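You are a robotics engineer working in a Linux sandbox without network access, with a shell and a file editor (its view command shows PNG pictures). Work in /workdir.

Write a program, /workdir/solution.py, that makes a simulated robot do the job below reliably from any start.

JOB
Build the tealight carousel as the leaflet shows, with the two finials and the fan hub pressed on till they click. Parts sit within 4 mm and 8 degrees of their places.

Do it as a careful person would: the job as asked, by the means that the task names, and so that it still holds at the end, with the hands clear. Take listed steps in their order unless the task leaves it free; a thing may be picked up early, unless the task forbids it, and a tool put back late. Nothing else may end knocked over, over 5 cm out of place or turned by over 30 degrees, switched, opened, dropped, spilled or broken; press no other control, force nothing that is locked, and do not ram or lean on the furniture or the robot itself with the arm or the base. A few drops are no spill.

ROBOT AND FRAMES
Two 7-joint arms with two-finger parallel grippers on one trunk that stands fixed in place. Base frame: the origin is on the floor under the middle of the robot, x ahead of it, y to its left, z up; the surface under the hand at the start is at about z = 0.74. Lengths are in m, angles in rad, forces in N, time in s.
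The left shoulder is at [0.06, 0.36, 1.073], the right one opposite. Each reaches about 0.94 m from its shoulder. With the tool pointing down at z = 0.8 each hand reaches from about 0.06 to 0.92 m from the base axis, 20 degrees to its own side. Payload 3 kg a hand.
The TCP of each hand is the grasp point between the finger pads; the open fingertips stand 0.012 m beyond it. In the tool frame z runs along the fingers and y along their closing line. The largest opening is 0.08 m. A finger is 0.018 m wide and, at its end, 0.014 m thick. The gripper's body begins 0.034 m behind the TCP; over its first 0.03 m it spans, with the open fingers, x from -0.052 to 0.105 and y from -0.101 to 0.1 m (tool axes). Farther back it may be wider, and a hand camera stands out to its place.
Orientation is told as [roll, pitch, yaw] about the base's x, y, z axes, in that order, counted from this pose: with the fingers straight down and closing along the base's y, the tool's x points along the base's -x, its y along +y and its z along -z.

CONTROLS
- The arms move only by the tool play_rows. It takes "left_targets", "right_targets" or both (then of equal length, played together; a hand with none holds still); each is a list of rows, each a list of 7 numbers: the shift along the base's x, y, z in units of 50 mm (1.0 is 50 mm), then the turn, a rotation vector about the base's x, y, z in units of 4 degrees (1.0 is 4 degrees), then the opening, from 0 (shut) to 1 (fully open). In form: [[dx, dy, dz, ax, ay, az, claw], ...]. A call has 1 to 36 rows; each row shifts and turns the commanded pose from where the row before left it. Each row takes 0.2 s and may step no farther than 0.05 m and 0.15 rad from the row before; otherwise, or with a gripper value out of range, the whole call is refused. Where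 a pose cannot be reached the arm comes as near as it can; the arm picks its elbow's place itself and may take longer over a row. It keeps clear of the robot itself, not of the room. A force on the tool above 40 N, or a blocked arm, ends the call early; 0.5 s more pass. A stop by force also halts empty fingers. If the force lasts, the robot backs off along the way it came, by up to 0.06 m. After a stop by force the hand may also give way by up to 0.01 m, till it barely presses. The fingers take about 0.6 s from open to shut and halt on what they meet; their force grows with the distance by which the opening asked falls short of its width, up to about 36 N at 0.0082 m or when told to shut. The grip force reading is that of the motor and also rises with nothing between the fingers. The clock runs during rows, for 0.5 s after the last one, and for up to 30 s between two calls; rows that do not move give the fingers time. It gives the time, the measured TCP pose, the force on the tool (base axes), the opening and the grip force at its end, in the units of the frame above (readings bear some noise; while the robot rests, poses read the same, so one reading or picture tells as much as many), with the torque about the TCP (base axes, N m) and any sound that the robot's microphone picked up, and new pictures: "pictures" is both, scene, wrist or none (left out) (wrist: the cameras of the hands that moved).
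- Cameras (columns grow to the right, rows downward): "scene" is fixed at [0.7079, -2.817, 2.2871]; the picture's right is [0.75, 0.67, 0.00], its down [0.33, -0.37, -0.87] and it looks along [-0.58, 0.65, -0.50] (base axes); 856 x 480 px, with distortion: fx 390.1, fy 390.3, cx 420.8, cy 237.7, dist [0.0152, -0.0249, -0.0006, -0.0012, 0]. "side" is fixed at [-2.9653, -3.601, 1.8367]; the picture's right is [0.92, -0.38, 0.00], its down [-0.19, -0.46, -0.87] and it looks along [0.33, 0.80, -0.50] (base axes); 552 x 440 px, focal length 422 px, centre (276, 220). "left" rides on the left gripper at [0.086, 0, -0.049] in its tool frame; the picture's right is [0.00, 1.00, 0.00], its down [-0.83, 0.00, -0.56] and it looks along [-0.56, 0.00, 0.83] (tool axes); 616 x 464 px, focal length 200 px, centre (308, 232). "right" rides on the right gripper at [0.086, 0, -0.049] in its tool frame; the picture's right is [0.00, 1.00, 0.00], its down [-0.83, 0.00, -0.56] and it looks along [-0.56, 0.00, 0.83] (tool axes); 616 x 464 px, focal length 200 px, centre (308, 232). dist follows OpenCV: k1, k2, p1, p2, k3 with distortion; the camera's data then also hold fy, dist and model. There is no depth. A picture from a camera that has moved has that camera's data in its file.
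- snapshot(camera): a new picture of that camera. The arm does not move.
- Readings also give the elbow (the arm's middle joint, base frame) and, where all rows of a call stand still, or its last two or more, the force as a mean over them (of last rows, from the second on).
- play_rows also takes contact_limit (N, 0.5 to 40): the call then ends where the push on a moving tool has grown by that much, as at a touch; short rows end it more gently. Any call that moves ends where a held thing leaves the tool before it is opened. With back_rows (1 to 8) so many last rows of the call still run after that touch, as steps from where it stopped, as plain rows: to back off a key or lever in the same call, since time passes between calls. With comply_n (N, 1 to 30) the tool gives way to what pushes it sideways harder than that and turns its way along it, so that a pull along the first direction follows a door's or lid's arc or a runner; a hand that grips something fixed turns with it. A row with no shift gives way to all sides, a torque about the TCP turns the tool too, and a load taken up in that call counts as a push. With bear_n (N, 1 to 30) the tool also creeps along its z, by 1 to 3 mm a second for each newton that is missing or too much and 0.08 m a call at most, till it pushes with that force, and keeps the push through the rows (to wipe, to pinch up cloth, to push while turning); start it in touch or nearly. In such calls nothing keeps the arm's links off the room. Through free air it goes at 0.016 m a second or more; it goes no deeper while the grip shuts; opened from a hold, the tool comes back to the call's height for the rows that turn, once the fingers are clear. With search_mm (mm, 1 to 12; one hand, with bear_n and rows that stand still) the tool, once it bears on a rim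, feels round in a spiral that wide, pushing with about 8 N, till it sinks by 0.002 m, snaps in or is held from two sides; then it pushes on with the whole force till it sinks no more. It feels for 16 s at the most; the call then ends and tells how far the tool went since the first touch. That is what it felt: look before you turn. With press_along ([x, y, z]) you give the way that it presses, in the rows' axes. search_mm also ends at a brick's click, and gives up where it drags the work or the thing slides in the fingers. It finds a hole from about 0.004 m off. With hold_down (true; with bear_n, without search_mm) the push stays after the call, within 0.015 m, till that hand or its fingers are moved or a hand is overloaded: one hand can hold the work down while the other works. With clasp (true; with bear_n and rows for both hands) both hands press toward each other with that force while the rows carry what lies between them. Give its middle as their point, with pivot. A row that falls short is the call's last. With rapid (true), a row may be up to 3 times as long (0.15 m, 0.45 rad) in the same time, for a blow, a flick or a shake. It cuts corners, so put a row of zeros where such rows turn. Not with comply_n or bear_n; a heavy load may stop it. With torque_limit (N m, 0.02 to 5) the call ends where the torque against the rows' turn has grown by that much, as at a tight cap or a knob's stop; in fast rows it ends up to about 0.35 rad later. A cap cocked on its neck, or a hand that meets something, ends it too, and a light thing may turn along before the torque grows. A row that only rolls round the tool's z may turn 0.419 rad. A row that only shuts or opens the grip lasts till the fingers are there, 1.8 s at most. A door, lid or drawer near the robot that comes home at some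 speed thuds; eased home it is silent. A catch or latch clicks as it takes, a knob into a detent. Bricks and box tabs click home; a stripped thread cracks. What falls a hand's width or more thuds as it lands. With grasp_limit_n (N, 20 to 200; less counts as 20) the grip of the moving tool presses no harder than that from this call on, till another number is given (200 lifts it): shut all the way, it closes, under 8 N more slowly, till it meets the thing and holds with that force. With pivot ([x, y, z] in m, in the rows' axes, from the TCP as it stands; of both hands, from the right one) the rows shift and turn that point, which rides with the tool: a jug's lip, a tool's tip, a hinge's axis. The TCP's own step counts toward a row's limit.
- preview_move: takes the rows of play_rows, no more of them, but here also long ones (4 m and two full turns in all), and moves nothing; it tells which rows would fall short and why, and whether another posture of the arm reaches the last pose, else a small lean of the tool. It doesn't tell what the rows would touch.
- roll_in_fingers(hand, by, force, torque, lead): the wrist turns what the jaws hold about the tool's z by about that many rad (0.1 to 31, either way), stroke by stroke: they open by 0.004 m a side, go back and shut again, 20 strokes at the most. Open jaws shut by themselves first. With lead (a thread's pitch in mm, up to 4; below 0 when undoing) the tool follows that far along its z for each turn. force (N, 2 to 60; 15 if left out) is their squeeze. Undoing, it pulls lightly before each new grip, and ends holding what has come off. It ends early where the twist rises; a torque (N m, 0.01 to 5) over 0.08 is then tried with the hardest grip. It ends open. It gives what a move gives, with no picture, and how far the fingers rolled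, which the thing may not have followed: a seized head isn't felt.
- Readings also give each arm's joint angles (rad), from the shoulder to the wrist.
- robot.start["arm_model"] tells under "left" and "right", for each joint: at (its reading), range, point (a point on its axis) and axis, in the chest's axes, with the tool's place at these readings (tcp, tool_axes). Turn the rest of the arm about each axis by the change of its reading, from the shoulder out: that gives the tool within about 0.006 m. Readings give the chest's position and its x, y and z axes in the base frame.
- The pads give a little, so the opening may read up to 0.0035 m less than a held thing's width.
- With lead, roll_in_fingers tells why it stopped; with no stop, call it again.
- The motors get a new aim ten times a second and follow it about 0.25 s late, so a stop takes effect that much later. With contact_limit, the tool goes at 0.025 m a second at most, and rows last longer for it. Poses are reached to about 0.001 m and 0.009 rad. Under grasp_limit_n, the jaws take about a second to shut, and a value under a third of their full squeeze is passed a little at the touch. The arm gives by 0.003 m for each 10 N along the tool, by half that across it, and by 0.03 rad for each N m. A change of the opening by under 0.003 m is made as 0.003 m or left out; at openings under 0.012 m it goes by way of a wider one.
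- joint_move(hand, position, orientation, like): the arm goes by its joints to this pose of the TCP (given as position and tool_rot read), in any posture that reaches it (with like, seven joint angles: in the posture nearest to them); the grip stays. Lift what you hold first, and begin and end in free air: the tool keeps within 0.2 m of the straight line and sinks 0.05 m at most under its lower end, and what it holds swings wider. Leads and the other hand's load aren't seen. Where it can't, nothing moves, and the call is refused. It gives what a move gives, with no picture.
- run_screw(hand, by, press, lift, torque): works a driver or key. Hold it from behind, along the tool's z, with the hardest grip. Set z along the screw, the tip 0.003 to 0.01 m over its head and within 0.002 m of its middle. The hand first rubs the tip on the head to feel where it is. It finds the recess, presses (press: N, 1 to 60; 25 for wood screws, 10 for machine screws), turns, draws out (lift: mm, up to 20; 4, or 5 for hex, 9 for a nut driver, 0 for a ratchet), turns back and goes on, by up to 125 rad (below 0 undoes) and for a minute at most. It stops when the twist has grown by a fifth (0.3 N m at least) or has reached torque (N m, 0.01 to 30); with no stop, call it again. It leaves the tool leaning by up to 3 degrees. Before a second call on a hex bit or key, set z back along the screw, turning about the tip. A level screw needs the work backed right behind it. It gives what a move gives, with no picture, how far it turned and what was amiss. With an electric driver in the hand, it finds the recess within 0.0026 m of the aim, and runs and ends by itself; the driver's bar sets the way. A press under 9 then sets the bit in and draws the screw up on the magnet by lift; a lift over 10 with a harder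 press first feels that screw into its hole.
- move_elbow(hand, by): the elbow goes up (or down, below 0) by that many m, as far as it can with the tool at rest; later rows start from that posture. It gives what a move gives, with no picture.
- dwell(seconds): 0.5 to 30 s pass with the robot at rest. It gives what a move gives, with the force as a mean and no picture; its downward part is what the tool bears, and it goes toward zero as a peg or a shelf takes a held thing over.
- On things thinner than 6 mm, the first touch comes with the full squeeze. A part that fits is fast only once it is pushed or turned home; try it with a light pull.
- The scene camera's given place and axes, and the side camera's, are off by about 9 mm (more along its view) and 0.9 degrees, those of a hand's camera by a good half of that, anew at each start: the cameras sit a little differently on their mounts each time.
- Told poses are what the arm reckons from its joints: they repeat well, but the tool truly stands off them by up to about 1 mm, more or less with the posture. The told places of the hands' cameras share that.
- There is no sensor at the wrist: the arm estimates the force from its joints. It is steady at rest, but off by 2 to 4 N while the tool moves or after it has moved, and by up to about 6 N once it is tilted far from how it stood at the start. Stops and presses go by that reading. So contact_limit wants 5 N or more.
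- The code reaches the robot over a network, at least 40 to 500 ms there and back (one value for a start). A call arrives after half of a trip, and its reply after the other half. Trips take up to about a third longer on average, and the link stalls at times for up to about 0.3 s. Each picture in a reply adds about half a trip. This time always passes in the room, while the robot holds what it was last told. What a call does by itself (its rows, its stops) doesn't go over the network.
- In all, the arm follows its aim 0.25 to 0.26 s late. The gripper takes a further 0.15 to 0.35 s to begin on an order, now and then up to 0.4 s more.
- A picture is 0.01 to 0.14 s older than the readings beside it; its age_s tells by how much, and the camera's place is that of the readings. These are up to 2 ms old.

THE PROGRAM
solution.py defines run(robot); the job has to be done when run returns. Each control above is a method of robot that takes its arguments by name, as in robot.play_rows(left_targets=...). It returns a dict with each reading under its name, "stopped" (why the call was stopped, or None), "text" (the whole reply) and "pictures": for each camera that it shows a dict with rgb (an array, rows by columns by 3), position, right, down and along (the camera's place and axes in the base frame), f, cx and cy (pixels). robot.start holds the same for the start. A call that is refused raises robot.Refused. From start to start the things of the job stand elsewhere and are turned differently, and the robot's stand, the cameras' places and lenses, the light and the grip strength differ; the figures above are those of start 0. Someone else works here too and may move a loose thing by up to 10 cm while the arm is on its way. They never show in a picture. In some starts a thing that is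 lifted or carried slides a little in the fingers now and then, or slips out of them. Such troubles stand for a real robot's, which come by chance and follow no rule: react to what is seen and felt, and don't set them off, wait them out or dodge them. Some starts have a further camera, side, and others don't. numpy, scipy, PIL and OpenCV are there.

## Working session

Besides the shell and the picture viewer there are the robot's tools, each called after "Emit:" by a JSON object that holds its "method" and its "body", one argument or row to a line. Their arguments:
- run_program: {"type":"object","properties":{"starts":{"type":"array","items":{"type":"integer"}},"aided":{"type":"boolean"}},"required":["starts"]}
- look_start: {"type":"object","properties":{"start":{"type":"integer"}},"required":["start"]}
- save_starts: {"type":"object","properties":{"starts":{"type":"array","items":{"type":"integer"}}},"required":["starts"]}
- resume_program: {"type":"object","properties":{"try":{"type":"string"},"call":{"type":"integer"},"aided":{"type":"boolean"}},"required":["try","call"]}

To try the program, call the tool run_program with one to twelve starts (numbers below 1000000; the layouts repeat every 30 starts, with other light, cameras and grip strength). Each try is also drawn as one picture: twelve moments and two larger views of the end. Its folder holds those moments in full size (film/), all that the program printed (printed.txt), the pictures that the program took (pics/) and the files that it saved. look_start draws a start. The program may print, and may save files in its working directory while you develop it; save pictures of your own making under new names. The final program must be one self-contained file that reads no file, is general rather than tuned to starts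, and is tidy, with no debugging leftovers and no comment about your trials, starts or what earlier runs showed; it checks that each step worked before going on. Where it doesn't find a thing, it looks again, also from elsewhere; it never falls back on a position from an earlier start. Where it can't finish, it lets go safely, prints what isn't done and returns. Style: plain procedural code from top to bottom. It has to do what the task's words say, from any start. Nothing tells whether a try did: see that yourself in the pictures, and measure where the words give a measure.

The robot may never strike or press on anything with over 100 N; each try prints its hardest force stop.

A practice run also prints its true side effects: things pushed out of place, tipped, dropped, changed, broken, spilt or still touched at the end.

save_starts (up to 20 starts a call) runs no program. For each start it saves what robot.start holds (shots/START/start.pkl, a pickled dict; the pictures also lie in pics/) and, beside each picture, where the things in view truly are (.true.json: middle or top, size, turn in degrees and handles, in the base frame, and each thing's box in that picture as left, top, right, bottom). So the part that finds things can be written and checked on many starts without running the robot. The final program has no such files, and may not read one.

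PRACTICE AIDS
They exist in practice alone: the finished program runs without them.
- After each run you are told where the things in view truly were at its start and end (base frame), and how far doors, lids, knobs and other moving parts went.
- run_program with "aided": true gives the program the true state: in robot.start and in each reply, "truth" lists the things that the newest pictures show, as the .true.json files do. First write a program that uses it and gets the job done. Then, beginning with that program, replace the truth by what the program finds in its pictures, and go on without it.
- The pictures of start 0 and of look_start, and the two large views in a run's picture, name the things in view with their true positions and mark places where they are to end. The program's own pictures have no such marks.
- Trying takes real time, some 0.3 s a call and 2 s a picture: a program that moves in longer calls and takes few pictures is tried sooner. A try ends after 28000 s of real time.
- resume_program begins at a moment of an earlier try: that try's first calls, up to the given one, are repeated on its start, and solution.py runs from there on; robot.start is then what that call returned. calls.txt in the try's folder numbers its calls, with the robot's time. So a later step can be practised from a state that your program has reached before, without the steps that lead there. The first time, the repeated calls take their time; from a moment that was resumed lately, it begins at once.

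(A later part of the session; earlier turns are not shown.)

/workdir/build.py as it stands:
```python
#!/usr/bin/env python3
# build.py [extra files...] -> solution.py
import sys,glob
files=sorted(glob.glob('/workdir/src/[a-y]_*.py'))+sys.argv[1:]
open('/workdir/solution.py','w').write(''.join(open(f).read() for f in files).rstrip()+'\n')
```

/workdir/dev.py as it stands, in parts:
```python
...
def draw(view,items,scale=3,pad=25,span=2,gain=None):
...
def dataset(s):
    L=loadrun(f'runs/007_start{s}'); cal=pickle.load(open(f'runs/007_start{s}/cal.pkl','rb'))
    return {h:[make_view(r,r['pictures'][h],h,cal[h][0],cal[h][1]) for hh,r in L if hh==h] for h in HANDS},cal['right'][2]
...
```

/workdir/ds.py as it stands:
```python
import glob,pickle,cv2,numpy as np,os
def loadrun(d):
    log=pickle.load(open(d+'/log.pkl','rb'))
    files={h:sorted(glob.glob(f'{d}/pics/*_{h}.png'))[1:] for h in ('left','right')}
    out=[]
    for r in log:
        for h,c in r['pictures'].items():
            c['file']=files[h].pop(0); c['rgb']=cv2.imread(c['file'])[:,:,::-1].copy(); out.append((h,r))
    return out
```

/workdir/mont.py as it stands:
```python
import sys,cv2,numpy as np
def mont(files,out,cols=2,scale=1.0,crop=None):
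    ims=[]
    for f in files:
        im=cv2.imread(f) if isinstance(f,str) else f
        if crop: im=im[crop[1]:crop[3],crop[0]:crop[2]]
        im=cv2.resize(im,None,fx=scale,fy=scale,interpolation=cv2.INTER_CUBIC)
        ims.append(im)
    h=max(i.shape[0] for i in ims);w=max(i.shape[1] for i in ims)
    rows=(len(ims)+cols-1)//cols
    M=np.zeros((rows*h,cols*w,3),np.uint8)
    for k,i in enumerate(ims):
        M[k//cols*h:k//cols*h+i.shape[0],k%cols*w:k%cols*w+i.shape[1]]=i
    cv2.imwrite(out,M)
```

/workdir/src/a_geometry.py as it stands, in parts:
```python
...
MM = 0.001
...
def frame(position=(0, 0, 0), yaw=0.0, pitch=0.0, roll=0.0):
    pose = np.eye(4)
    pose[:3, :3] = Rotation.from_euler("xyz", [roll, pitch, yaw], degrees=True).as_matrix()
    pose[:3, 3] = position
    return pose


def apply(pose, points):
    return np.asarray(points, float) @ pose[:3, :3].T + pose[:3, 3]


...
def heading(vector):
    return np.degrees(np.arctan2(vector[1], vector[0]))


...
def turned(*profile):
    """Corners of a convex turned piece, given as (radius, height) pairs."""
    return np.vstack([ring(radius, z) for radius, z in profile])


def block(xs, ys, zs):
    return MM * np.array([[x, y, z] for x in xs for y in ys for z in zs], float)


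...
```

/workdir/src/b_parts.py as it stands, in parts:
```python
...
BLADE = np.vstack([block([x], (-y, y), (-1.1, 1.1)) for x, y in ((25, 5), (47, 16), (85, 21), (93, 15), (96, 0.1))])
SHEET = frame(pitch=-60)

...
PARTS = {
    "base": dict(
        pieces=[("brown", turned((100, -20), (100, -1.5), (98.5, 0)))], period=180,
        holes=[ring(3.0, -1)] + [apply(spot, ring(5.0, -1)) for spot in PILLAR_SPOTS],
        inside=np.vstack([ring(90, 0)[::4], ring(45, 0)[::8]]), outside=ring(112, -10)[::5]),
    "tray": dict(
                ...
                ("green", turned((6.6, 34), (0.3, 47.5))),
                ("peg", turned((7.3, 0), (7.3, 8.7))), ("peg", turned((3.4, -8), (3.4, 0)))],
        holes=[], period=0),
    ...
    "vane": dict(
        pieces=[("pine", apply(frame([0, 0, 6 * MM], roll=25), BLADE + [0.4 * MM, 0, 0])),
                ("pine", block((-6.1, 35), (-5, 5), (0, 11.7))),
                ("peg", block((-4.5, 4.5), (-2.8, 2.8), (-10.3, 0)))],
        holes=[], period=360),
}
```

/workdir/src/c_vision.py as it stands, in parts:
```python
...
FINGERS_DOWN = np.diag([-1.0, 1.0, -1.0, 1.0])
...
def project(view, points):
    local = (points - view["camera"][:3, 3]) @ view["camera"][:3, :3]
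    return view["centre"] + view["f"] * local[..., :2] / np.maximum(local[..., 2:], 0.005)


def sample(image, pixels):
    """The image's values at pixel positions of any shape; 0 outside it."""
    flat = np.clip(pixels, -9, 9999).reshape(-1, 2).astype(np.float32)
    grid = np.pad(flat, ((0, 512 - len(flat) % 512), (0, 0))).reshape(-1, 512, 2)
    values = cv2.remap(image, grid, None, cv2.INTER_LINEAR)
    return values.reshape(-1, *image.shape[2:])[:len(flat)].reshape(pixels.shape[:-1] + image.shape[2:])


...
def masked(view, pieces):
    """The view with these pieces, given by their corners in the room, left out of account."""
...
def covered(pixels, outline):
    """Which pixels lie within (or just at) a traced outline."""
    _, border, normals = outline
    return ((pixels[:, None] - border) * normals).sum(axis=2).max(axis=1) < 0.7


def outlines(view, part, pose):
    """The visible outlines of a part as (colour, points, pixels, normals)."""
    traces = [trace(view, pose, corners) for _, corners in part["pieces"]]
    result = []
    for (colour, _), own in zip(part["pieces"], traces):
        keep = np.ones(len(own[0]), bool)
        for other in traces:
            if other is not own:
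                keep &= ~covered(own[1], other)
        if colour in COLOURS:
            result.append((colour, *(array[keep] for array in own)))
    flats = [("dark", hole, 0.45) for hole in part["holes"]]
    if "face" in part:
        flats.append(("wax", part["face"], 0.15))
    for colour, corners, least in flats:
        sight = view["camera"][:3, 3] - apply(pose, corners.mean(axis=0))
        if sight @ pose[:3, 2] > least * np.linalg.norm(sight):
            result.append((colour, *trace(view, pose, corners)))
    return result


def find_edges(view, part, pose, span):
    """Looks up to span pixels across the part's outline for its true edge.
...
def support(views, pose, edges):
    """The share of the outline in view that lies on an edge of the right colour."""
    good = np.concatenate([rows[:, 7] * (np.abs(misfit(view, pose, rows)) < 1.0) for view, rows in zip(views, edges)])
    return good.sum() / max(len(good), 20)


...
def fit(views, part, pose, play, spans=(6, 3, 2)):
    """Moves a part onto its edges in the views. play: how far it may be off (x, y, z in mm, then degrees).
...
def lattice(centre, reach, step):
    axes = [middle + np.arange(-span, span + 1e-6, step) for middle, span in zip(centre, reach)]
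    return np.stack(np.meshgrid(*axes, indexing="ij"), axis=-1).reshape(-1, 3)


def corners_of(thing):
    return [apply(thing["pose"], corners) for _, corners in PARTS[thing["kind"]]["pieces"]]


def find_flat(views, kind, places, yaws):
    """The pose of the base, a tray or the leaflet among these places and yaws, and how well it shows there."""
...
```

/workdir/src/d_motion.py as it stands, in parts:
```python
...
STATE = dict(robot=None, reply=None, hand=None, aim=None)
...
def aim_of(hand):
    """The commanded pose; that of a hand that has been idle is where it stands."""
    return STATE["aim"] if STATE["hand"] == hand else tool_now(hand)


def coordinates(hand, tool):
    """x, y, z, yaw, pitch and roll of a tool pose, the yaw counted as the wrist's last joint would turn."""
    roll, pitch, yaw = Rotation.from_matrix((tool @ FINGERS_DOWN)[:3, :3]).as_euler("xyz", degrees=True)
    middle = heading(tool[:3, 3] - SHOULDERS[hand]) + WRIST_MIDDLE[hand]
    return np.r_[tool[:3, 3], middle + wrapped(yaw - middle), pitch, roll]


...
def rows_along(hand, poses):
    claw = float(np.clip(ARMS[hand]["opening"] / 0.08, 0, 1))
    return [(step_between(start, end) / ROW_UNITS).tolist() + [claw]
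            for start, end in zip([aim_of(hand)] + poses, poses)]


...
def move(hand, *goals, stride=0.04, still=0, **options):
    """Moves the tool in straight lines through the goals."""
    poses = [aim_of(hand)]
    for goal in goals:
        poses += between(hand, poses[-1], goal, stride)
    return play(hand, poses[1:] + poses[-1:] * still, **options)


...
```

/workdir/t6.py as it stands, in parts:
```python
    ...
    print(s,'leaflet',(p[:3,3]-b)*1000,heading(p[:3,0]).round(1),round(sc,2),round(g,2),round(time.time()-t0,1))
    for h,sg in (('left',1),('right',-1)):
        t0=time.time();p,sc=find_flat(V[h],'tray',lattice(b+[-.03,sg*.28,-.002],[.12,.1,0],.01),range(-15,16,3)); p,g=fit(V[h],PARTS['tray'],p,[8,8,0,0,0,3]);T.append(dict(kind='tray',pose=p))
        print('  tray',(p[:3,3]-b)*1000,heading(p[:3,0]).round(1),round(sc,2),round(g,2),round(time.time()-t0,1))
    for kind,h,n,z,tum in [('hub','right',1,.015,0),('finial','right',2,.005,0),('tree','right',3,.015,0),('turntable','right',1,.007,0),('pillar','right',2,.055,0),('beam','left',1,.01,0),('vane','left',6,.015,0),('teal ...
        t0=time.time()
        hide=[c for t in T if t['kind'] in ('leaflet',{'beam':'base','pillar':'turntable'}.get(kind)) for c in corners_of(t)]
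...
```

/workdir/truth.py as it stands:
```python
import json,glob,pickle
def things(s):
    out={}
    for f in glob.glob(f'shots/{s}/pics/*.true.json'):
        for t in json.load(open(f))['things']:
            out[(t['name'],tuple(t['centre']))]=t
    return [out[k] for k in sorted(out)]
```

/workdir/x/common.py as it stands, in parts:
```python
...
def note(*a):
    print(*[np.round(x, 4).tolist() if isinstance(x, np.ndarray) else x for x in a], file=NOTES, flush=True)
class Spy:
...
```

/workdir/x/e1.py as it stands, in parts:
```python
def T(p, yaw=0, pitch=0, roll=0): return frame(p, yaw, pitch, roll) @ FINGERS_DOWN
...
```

View /workdir/v/b.png

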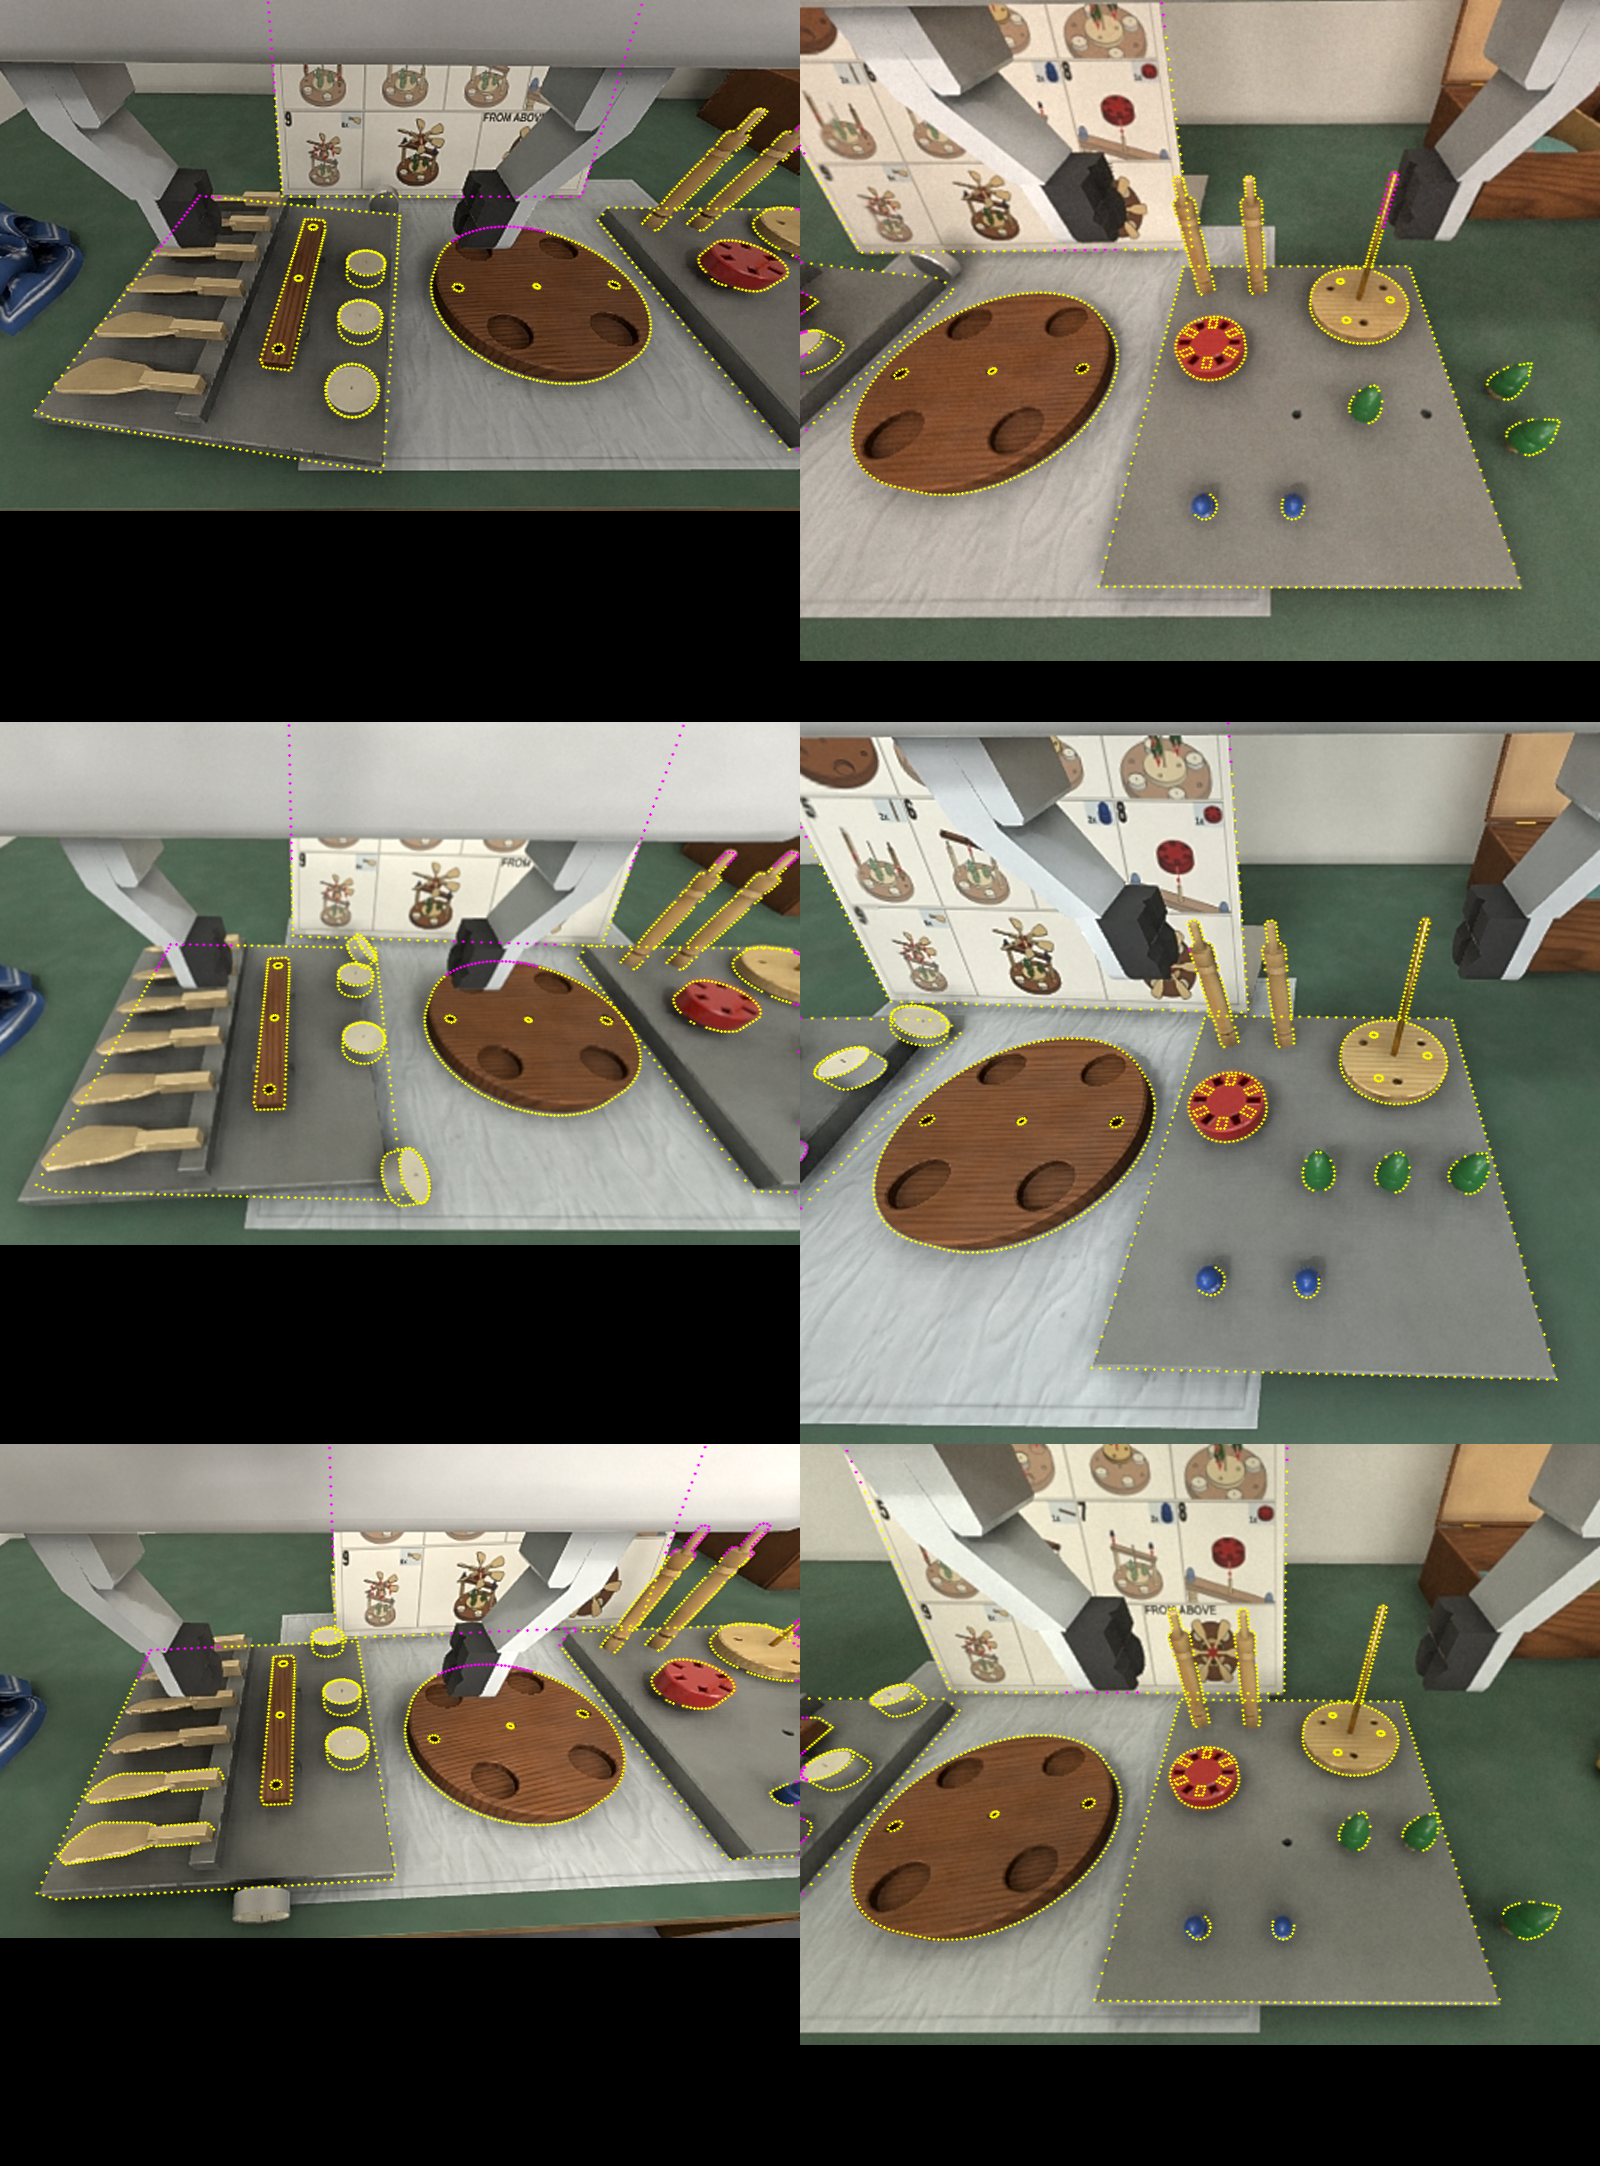

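```bash
cd /workdir; python3 -c "
import truth
for s in (1,5,16,22,11,10): print(s,[(t['centre'],t['tilt']) for t in truth.things(s) if 'tree' in t['name']])"
```

```text
1 [([0.553, -0.267, 0.768], 0), ([0.603, -0.153, 0.778], 0), ([0.603, -0.1, 0.778], 0)]
5 [([0.461, -0.209, 0.778], 0), ([0.464, -0.103, 0.778], 0), ([0.548, -0.275, 0.768], 0)]
16 [([0.503, -0.356, 0.778], 0), ([0.503, -0.25, 0.778], 0), ([0.576, -0.425, 0.768], 0)]
22 [([0.531, -0.276, 0.768], 0), ([0.553, -0.153, 0.778], 0), ([0.579, -0.28, 0.768], 0)]
11 [([0.613, -0.269, 0.778], 0), ([0.613, -0.216, 0.778], 0), ([0.614, -0.163, 0.778], 0)]
10 [([0.339, -0.319, 0.768], 0), ([0.403, -0.256, 0.778], 0), ([0.403, -0.203, 0.778], 0)]
```

```bash
cd /workdir; python3 - <<'EOF'
s=open('src/c_vision.py').read()
s=s.replace('''    """Which pixels lie within (or just at) a traced outline."""
    _, border, normals = outline
    return ((pixels[:, None] - border) * normals).sum(axis=2).max(axis=1) < 0.7''','''    """Which pixels lie within a traced outline."""
    _, rim, normals = outline
    return ((pixels[:, None] - rim) * normals).sum(axis=2).max(axis=1) < 0''')
s=s.replace("covered(own[1], other)","covered(own[1] + 0.3 * own[2], other)")
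open('src/c_vision.py','w').write(s)
s=open('src/b_parts.py').read()
s=s.replace('''                ("peg", block((-4.5, 4.5), (-2.8, 2.8), (-10.3, 0)))],
        holes=[], period=360),''','''                ("peg", block((-4.5, 4.5), (-2.8, 2.8), (-10.3, 0)))],
        holes=[], period=360,
        inside=np.vstack([block(range(-3, 50, 8), [0], [6]), apply(BLADE_SPOT, block((52, 70, 88), (-13, 0, 13), [0]))]),
        outside=np.vstack([block((-2, 10, 22), (-15, 15), [6]), block((-15, 104), (-6, 0, 6), [6])])),''')
s=s.replace('apply(frame([0, 0, 6 * MM], roll=25), BLADE + [0.4 * MM, 0, 0])','apply(BLADE_SPOT, BLADE)')
s=s.replace('SHEET = frame','BLADE_SPOT = frame([0, 0, 6 * MM], roll=25)\nSHEET = frame')
s=s.replace('("peg", turned((7.3, 0), (7.3, 8.7)))','("beech", turned((7.3, 0), (7.3, 8.7)))')
open('src/b_parts.py','w').write(s)
s=open('t6.py').read()
a=s.index("    for h,sg in");b=s.index("    for kind,h,n");c=s.index("    ims+=")
s=s[:a]+s[b:c]+'''    for h,sg in (('left',1),('right',-1)):
        t0=time.time();W=[masked(v,[c for t in T for c in corners_of(t)]) for v in V[h]]
        p,sc=find_flat(W,'tray',lattice(b+[-.03,sg*.28,-.002],[.12,.1,0],.01),range(-15,16,3)); p,g=fit(W,PARTS['tray'],p,[8,8,0,0,0,3],(14,7,3,2));T.append(dict(kind='tray',pose=p))
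        print('  tray',(p[:3,3]-b)*1000,heading(p[:3,0]).round(1),round(sc,2),round(g,2),round(time.time()-t0,1), (np.linalg.inv(p)@[t for t in T if t['kind']==('beam' if sg>0 else 'hub')][0]['pose'])[:3,3]*1000)
'''+s[c:]
open('t6.py','w').write(s)
EOF
time python3 t6.py | grep -v "hub\|turntable\|pillar"
```

```text
1 leaflet [126.02  -1.17 -20.  ] 1.9 0.53 0.74 0.5
   finial 2 [(0.88, 0.77, 757, 0), (0.87, 0.77, 757, 0)] 0.4
   tree 3 [(0.75, 0.81, 746, 0), (0.65, 0.74, 756, 0), (0.72, 0.73, 755, 0)] 0.8
   beam 1 [(0.87, 0.71, 765, 0)] 0.6
   vane 6 [(0.9, 0.87, 774, 3), (0.93, 0.87, 774, 3), (0.95, 0.87, 774, 2), (0.93, 0.85, 774, 2), (0.97, 0.85, 774, 2), (0.97, 0.81, 774, 3)] 2.1
   tealight 3 [(0.79, 0.94, 740, 0), (0.89, 0.81, 758, 1), (0.84, 0.76, 758, 1)] 5.1
  tray [-56.76 273.34  -2.  ] -0.0 0.57 0.59 0.3 [  0.09 -42.26   9.29]
  tray [ -56.33 -257.15   -2.  ] -0.2 0.38 0.59 0.3 [19.54 78.19  1.33]
5 leaflet [147.45   9.33 -20.  ] 0.1 0.47 0.74 0.5
   finial 2 [(0.93, 0.79, 758, 0), (0.9, 0.8, 759, 0)] 0.4
   tree 3 [(0.81, 0.82, 758, 0), (0.82, 0.79, 748, 0), (0.6, 0.75, 755, 0)] 0.9
   beam 1 [(0.86, 0.7, 765, 0)] 0.6
   vane 6 [(0.85, 0.89, 774, 2), (0.92, 0.89, 774, 3), (0.97, 0.89, 774, 3), (0.96, 0.86, 774, 3), (0.91, 0.87, 774, 2), (0.99, 0.84, 774, 3)] 2.1
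   tealight 2 [(0.94, 0.79, 758, 1), (0.88, 0.78, 758, 0)] 4.9
  tray [-38.9  274.47  -2.  ] -0.0 0.56 0.7 0.3 [ -0.27 -41.81   7.84]
  tray [ -28.09 -259.32   -2.  ] -1.3 0.55 0.72 0.3 [19.52 78.43  1.15]
16 leaflet [150.9    8.97 -20.  ] 0.3 0.51 0.61 0.5
   finial 2 [(0.42, 0.76, 758, 0), (0.63, 0.7, 757, 0)] 0.3
   tree 3 [(0.67, 0.81, 748, 0), (0.55, 0.77, 757, 0), (0.51, 0.66, 749, 0)] 0.8
   beam 1 [(0.83, 0.73, 765, 0)] 0.6
   vane 6 [(0.92, 0.9, 774, 3), (0.89, 0.9, 774, 3), (0.95, 0.89, 775, 2), (0.97, 0.88, 774, 3), (0.94, 0.88, 774, 3), (0.92, 0.9, 774, 3)] 1.9
   tealight 3 [(0.9, 0.83, 758, 0), (0.84, 0.81, 758, 0), (0.78, 0.82, 758, 1)] 4.9
  tray [-42.74 265.26  -2.  ] -0.0 0.49 0.59 0.3 [ -0.31 -42.26   8.31]
  tray [ -41.88 -264.37   -2.  ] 0.2 0.61 0.53 0.3 [21.01 78.67  1.  ]
22 leaflet [188.85  66.42 -20.  ] 0.8 0.52 0.74 0.5
   finial 2 [(0.98, 0.78, 758, 0), (0.91, 0.76, 758, 0)] 0.3
   tree 3 [(0.75, 0.8, 747, 0), (0.74, 0.81, 748, 0), (0.86, 0.8, 758, 0)] 0.9
   beam 1 [(0.89, 0.76, 765, 0)] 0.6
   vane 6 [(0.94, 0.91, 774, 2), (0.94, 0.9, 774, 2), (0.85, 0.88, 774, 2), (0.91, 0.89, 774, 2), (0.97, 0.89, 774, 3), (0.98, 0.87, 774, 3)] 1.9
   tealight 3 [(0.89, 0.84, 757, 1), (0.89, 0.83, 757, 1), (0.59, 0.79, 765, 28)] 4.6
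  tray [ -4.52 278.78  -2.  ] -7.2 0.58 0.71 0.3 [  0.11 -42.06   7.78]
  tray [  -6.55 -276.05   -2.  ] -0.1 0.57 0.69 0.2 [19.58 78.01  0.85]
11 leaflet [164.36  44.41 -20.  ] -2.5 0.53 0.74 0.4
   finial 2 [(0.88, 0.8, 757, 0), (0.94, 0.8, 757, 0)] 0.3
   tree 3 [(0.43, 0.8, 753, 0), (0.81, 0.8, 756, 0), (0.44, 0.76, 750, 0)] 0.7
   beam 1 [(0.84, 0.72, 765, 0)] 0.5
   vane 6 [(0.95, 0.89, 774, 3), (0.92, 0.89, 774, 3), (0.95, 0.88, 773, 3), (0.85, 0.87, 774, 2), (0.91, 0.86, 774, 2), (0.98, 0.86, 774, 3)] 1.8
   tealight 4 [(0.89, 0.82, 757, 1), (0.92, 0.8, 757, 0), (0.83, 0.86, 752, 44), (0.95, 0.8, 752, 46)] 4.9
  tray [-19.96 281.3   -2.  ] 3.1 0.57 0.46 0.3 [  0.09 -25.35   8.98]
  tray [ -16.7  -254.61   -2.  ] -0.8 0.59 0.71 0.3 [19.61 77.97  0.61]
10 leaflet [189.76 -46.61 -20.  ] 0.4 0.49 0.67 0.5
   finial 2 [(0.66, 0.78, 757, 0), (0.75, 0.77, 757, 0)] 0.3
   tree 3 [(0.79, 0.85, 747, 0), (0.51, 0.79, 756, 0), (0.78, 0.78, 757, 0)] 0.8
   beam 1 [(0.85, 0.75, 766, 0)] 0.6
   vane 6 [(0.9, 0.91, 773, 3), (0.9, 0.9, 773, 2), (0.94, 0.9, 774, 3), (0.93, 0.89, 774, 4), (0.94, 0.89, 774, 3), (0.93, 0.89, 774, 3)] 1.8
   tealight 3 [(0.85, 0.84, 758, 1), (0.87, 0.8, 758, 0), (0.89, 0.81, 758, 1)] 4.6
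  tray [  8.33 267.16  -2.  ] 0.5 0.65 0.61 0.3 [  0.55 -41.71   8.6 ]
  tray [  11.62 -264.47   -2.  ] -0.1 0.41 0.56 0.3 [18.67 78.72  1.13]
real	1m9.924s
user	1m12.721s
sys	0m2.236s
```

```bash
cd /workdir; cat > t7.py <<'EOF'
from dev import *
import truth
V,base=dataset(11);W=V['right']
for t in truth.things(11):
    if 'tree' in t['name']:
        p=frame(np.array(t['centre'])-[0,0,.0215]);q,g=fit(W,PARTS['tree'],p,[4,4,4,0,0,0]);print(q[:3,3]*1000,g,[round(support([v],q,[find_edges(v,PARTS['tree'],q,2)]),2).item() for v in W])
        if t['centre'][1]==-.269: ims=[draw(v,[(PARTS['tree'],q)],300,14) for v in W if sample(v['free'],project(v,q[None,:3,3]))[0]]
        if t['centre'][1]==-.163: ims+=[draw(v,[(PARTS['tree'],q)],300,14) for v in W if sample(v['free'],project(v,q[None,:3,3]))[0]]
mont(ims,'v/a.png',5)
EOF
python3 t7.py
```

```text
[ 611.61 -268.69  757.11] 0.7784565021310533 [0.0, 0.58, 0.0, 0.0, 0.0, 0.83, 0.91, 0.74, 0.84]
[ 612.14 -215.55  757.33] 0.8240364742941326 [0.0, 0.71, 0.0, 0.0, 0.0, 0.9, 1.0, 0.64, 0.78]
[ 612.93 -162.98  757.39] 0.8212031351190202 [0.0, 0.83, 0.0, 0.0, 0.0, 0.85, 1.0, 0.68, 0.0]
```

View /workdir/v/a.png

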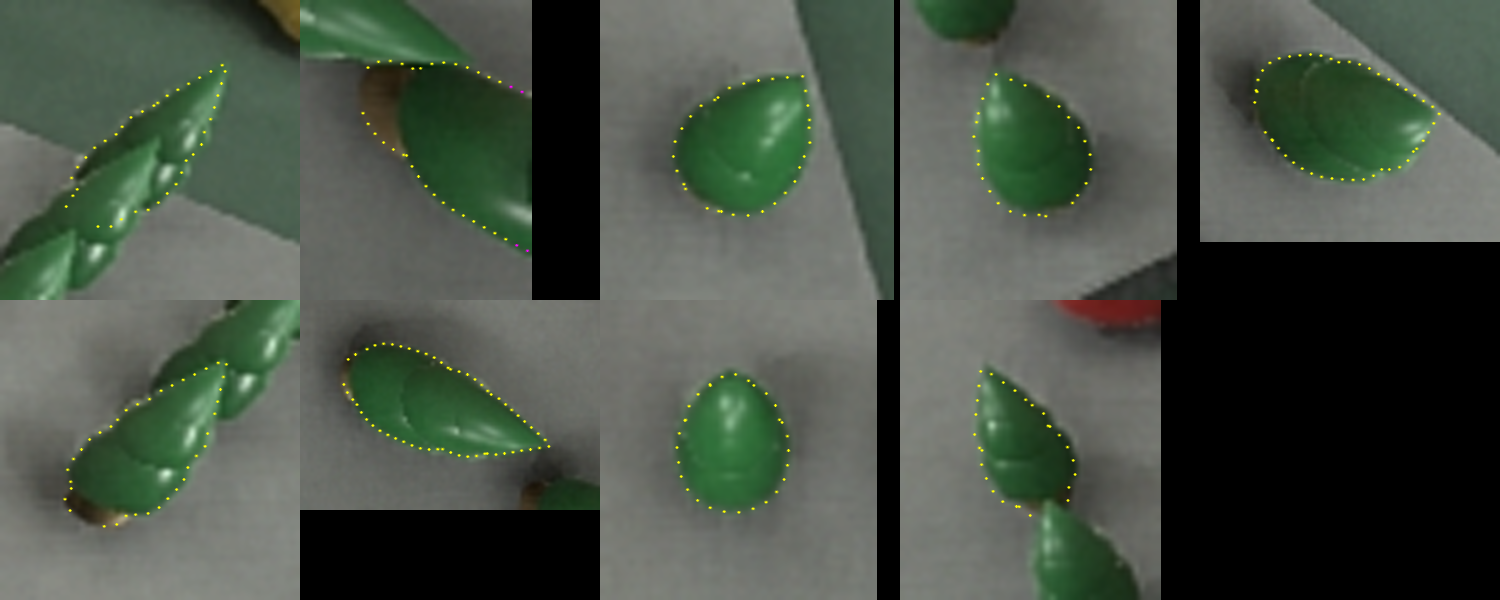

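```bash
cd /workdir; cat > x/e2.py <<'EOF'
def T(p, yaw=0, pitch=0, roll=0): return frame(p, yaw, pitch, roll) @ FINGERS_DOWN
def run(robot):
    STATE.update(robot=Spy(robot), reply=robot.start)
    move("right", T([.33, -.55, 1.05]))
    move("left", T([.45, .25, .95]))
    first = True
    for y in (.1, .25, .4):
      for z in (.77, .86, .96):
        line = []
        for yaw, pitch in ((0, 0), (-90, 0), (80, 0), (-170, 0), (0, 25), (0, -25)):
            last = None
            for x in (.33, .29, .25, .21, .17):
                g = T([x, y, z], yaw, pitch)
                a, b = coordinates("left", aim_of("left")), coordinates("left", g)
                poses = [frame(e[:3], *e[3:]) @ FINGERS_DOWN for e in np.linspace(a, b, 5)[1:]]
                r = robot.preview_move(left_targets=rows_along("left", poses))
                bad = [k for k in r if "short" in k]
                if bad:
                    if first: note(r); first = False
                    last = (x, r[bad[0]][:0] + ("body" if "body" in str(r[bad[0]]) else str(r[bad[0]])[:90]))
                    break
            line.append(last)
        note(y, z, line)
    note(r)
EOF
./build.py x/common.py x/e2.py
```

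```text
(no output)
```

Emit:
{"method": "run_program", "body": {
  "starts": [10]
}}

```text
start 10: the program ran to its end; ended at 47 s after 196 calls; force stops 0; side effects: none; picture: runs/009_start10/film.png
truly, at the start (base frame, m): carousel base middle [0.428, 0.109, 0.75], turned -81.0 degrees; carousel turntable middle [0.52, -0.215, 0.817], turned -90.0 degrees; green wooden tree middle [0.339, -0.319, 0.768], turned 128.0 degrees; green wooden tree middle [0.403, -0.203, 0.778], turned -90.0 degrees; green wooden tree middle [0.403, -0.256, 0.778], turned -90.0 degrees; turned pillar middle [0.55, -0.057, 0.808], turned -90.0 degrees; turned pillar middle [0.55, -0.113, 0.808], turned -90.0 degrees; cross beam middle [0.437, 0.335, 0.772], turned 0.0 degrees; fan vane middle [0.316, 0.43, 0.775], turned 90.0 degrees; fan vane middle [0.364, 0.43, 0.775], turned 90.0 degrees; fan vane middle [0.412, 0.431, 0.775], turned 90.0 degrees; fan vane middle [0.46, 0.431, 0.775], turned 90.0 degrees; fan vane middle [0.508, 0.431, 0.775], turned 90.0 degrees; fan vane middle [0.556, 0.431, 0.775], turned 90.0 degrees; cream tealight middle [0.269, 0.342, 0.759], turned 93.0 degrees; cream tealight middle [0.402, 0.274, 0.766], turned -90.0 degrees
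truly, at the end (base frame, m): carousel base middle [0.428, 0.109, 0.75], turned -81.0 degrees; carousel turntable middle [0.52, -0.215, 0.817], turned -90.0 degrees; green wooden tree middle [0.339, -0.319, 0.768], turned 128.0 degrees; green wooden tree middle [0.403, -0.203, 0.778], turned -90.0 degrees; green wooden tree middle [0.403, -0.256, 0.778], turned -90.0 degrees; turned pillar middle [0.55, -0.057, 0.808], turned -90.0 degrees; turned pillar middle [0.55, -0.113, 0.808], turned -90.0 degrees; cross beam middle [0.437, 0.335, 0.772], turned 0.0 degrees; fan vane middle [0.316, 0.43, 0.775], turned 90.0 degrees; fan vane middle [0.364, 0.43, 0.775], turned 90.0 degrees; fan vane middle [0.412, 0.431, 0.775], turned 90.0 degrees; fan vane middle [0.46, 0.431, 0.775], turned 90.0 degrees; fan vane middle [0.508, 0.431, 0.775], turned 90.0 degrees; fan vane middle [0.556, 0.431, 0.775], turned 90.0 degrees; cream tealight middle [0.269, 0.342, 0.759], turned 93.0 degrees; cream tealight middle [0.402, 0.274, 0.766], turned -90.0 degrees
```

```bash
cd /workdir; cat runs/009_start10/notes.txt | cut -c1-900
```

```text
  #1 p r 15  t=3.8 [0.3297, -0.5499, 1.0493] [0.1, 0.0, 0.1] F [-0.6, 0.7, -0.6] w 0.08 0.0  
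  #2 p l 6  t=5.8 [0.4497, 0.2497, 0.9502] [0.1, -0.2, 0.0] F [-1.9, 1.2, -2.8] w 0.08 0.1  
{'stopped': None, 'text': 'left hand would fall short: row 4 (row 4: joint 3, 4, 7 at its end (1 is at the shoulder); short by 0.042 m and 0.541 rad; another posture of the arm reaches the last pose)', 'left hand would fall short': 'row 4 (row 4: joint 3, 4, 7 at its end (1 is at the shoulder); short by 0.042 m and 0.541 rad; another posture of the arm reaches the last pose)', 'pictures': {}}
0.1 0.77 [None, None, (0.17, 'row 4 (row 4: joint 3, 4, 7 at its end (1 is at the shoulder); short by 0.042 m and 0.541 '), None, None, None]
0.1 0.86 [None, None, None, None, None, (0.17, 'row 3, 4 (row 3: joint 4 at its end (1 is at the shoulder); short by 0.031 m and 0.035 rad')]
0.1 0.96 [None, None, None, None, None, None]
0.25 0.77 [(0.21, 'row 3, 4 (row 3: joint 4 at its end (1 is at the shoulder); short by 0.02 m and 0.0 rad; a'), (0.21, 'row 3, 4 (row 3: joint 4 at its end (1 is at the shoulder); short by 0.021 m and 0.105 rad'), (0.21, 'row 3, 4 (row 3: joint 4 at its end (1 is at the shoulder); short by 0.021 m and 0.087 rad'), (0.21, 'row 3, 4 (row 3: joint 4 at its end (1 is at the shoulder); short by 0.021 m and 0.192 rad'), (0.17, 'row 4 (row 4: joint 4 at its end (1 is at the shoulder); short by 0.019 m and 0.017 rad; a'), (0.25, 'body')]
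0.25 0.86 [(0.29, 'row 4 (row 4: joint 4 at its end (1 is at the shoulder); short by 0.007 m and 0.0 rad; ano'), (0.29, 'row 4 (row 4: joint 4 at its end (1 is at the shoulder); short by 0.006 m and 0.052 rad; a'), (0.29, 'row 4 (row 4: joint 4 at its end (1 is at the shoulder); short by 0.006 m and 0.052 rad; a'), (0.29, 'row 4 (row 4: joint 4 at its end (1 is at the shoulder); short by 0.004 m and 0.052 rad; a'), (0.17, 'row 4 (row 4: joint 2, 4 at its end (1 is at the shoulder); short by 0.037 m and 0.052 rad'), (0.29, 'row 3, 4 (row 3: joint 4 at its end (1 is at the shoulder); short by 0.019 m and 0.052 rad')]
0.25 0.96 [(0.25, 'row 4 (row 4: joint 2, 4 at its end (1 is at the shoulder); short by 0.017 m and 0.0 rad; '), (0.25, 'row 4 (row 4: joint 2, 4 at its end (1 is at the shoulder); short by 0.018 m and 0.14 rad;'), (0.25, 'row 4 (row 4: joint 2, 4 at its end (1 is at the shoulder); short by 0.018 m and 0.122 rad'), (0.25, 'row 4 (row 4: joint 2, 4 at its end (1 is at the shoulder); short by 0.017 m and 0.227 rad'), (0.17, 'body'), (0.33, 'row 4 (row 4: joint 4 at its end (1 is at the shoulder); short by 0.026 m and 0.087 rad; a')]
0.4 0.77 [(0.25, 'row 3, 4 (row 3: joint 4 at its end (1 is at the shoulder); short by 0.016 m and 0.0 rad; '), (0.25, 'row 3, 4 (row 3: joint 4 at its end (1 is at the shoulder); short by 0.017 m and 0.087 rad'), (0.25, 'row 3, 4 (row 3: joint 4 at its end (1 is at the shoulder); short by 0.017 m and 0.07 rad;'), (0.29, 'row 4 (row 4: joint 4, 7 at its end (1 is at the shoulder); short by 0.024 m and 0.244 rad'), (0.17, 'row 3, 4 (row 3: joint 2, 4 at its end (1 is at the shoulder); short by 0.007 m and 0.0 ra'), (0.29, 'body')]
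0.4 0.86 [(0.29, 'row 4 (row 4: joint 2, 4 at its end (1 is at the shoulder); short by 0.04 m and 0.0 rad; a'), (0.29, 'row 4 (row 4: joint 2, 4 at its end (1 is at the shoulder); short by 0.04 m and 0.279 rad;'), (0.29, 'row 4 (row 4: joint 2, 4 at its end (1 is at the shoulder); short by 0.04 m and 0.244 rad;'), (0.33, 'row 4 (row 4: joint 4, 7 at its end (1 is at the shoulder); short by 0.007 m and 0.087 rad'), (0.21, 'row 4 (row 4: joint 2, 4 at its end (1 is at the shoulder); short by 0.018 m and 0.017 rad'), (0.33, 'row 3, 4 (row 3: joint 4 at its end (1 is at the shoulder); short by 0.016 m and 0.035 rad')]
0.4 0.96 [(0.25, 'row 4 (row 4: joint 2, 4 at its end (1 is at the shoulder); short by 0.057 m and 0.0 rad; '), (0.25, 'body'), (0.25, 'row 4 (row 4: joint 2, 4 at its end (1 is at the shoulder); short by 0.057 m and 0.314 rad'), (0.29, 'body'), (0.17, 'body'), (0.33, 'row 3, 4 (row 3: joint 2, 4 at its end (1 is at the shoulder); short by 0.011 m and 0.035 ')]
{'stopped': None, 'text': 'left hand would fall short: row 3, 4 (row 3: joint 2, 4 at its end (1 is at the shoulder); short by 0.011 m and 0.035 rad; another posture of the arm reaches the last pose)', 'left hand would fall short': 'row 3, 4 (row 3: joint 2, 4 at its end (1 is at the shoulder); short by 0.011 m and 0.035 rad; another posture of the arm reaches the last pose)', 'pictures': {}}
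```

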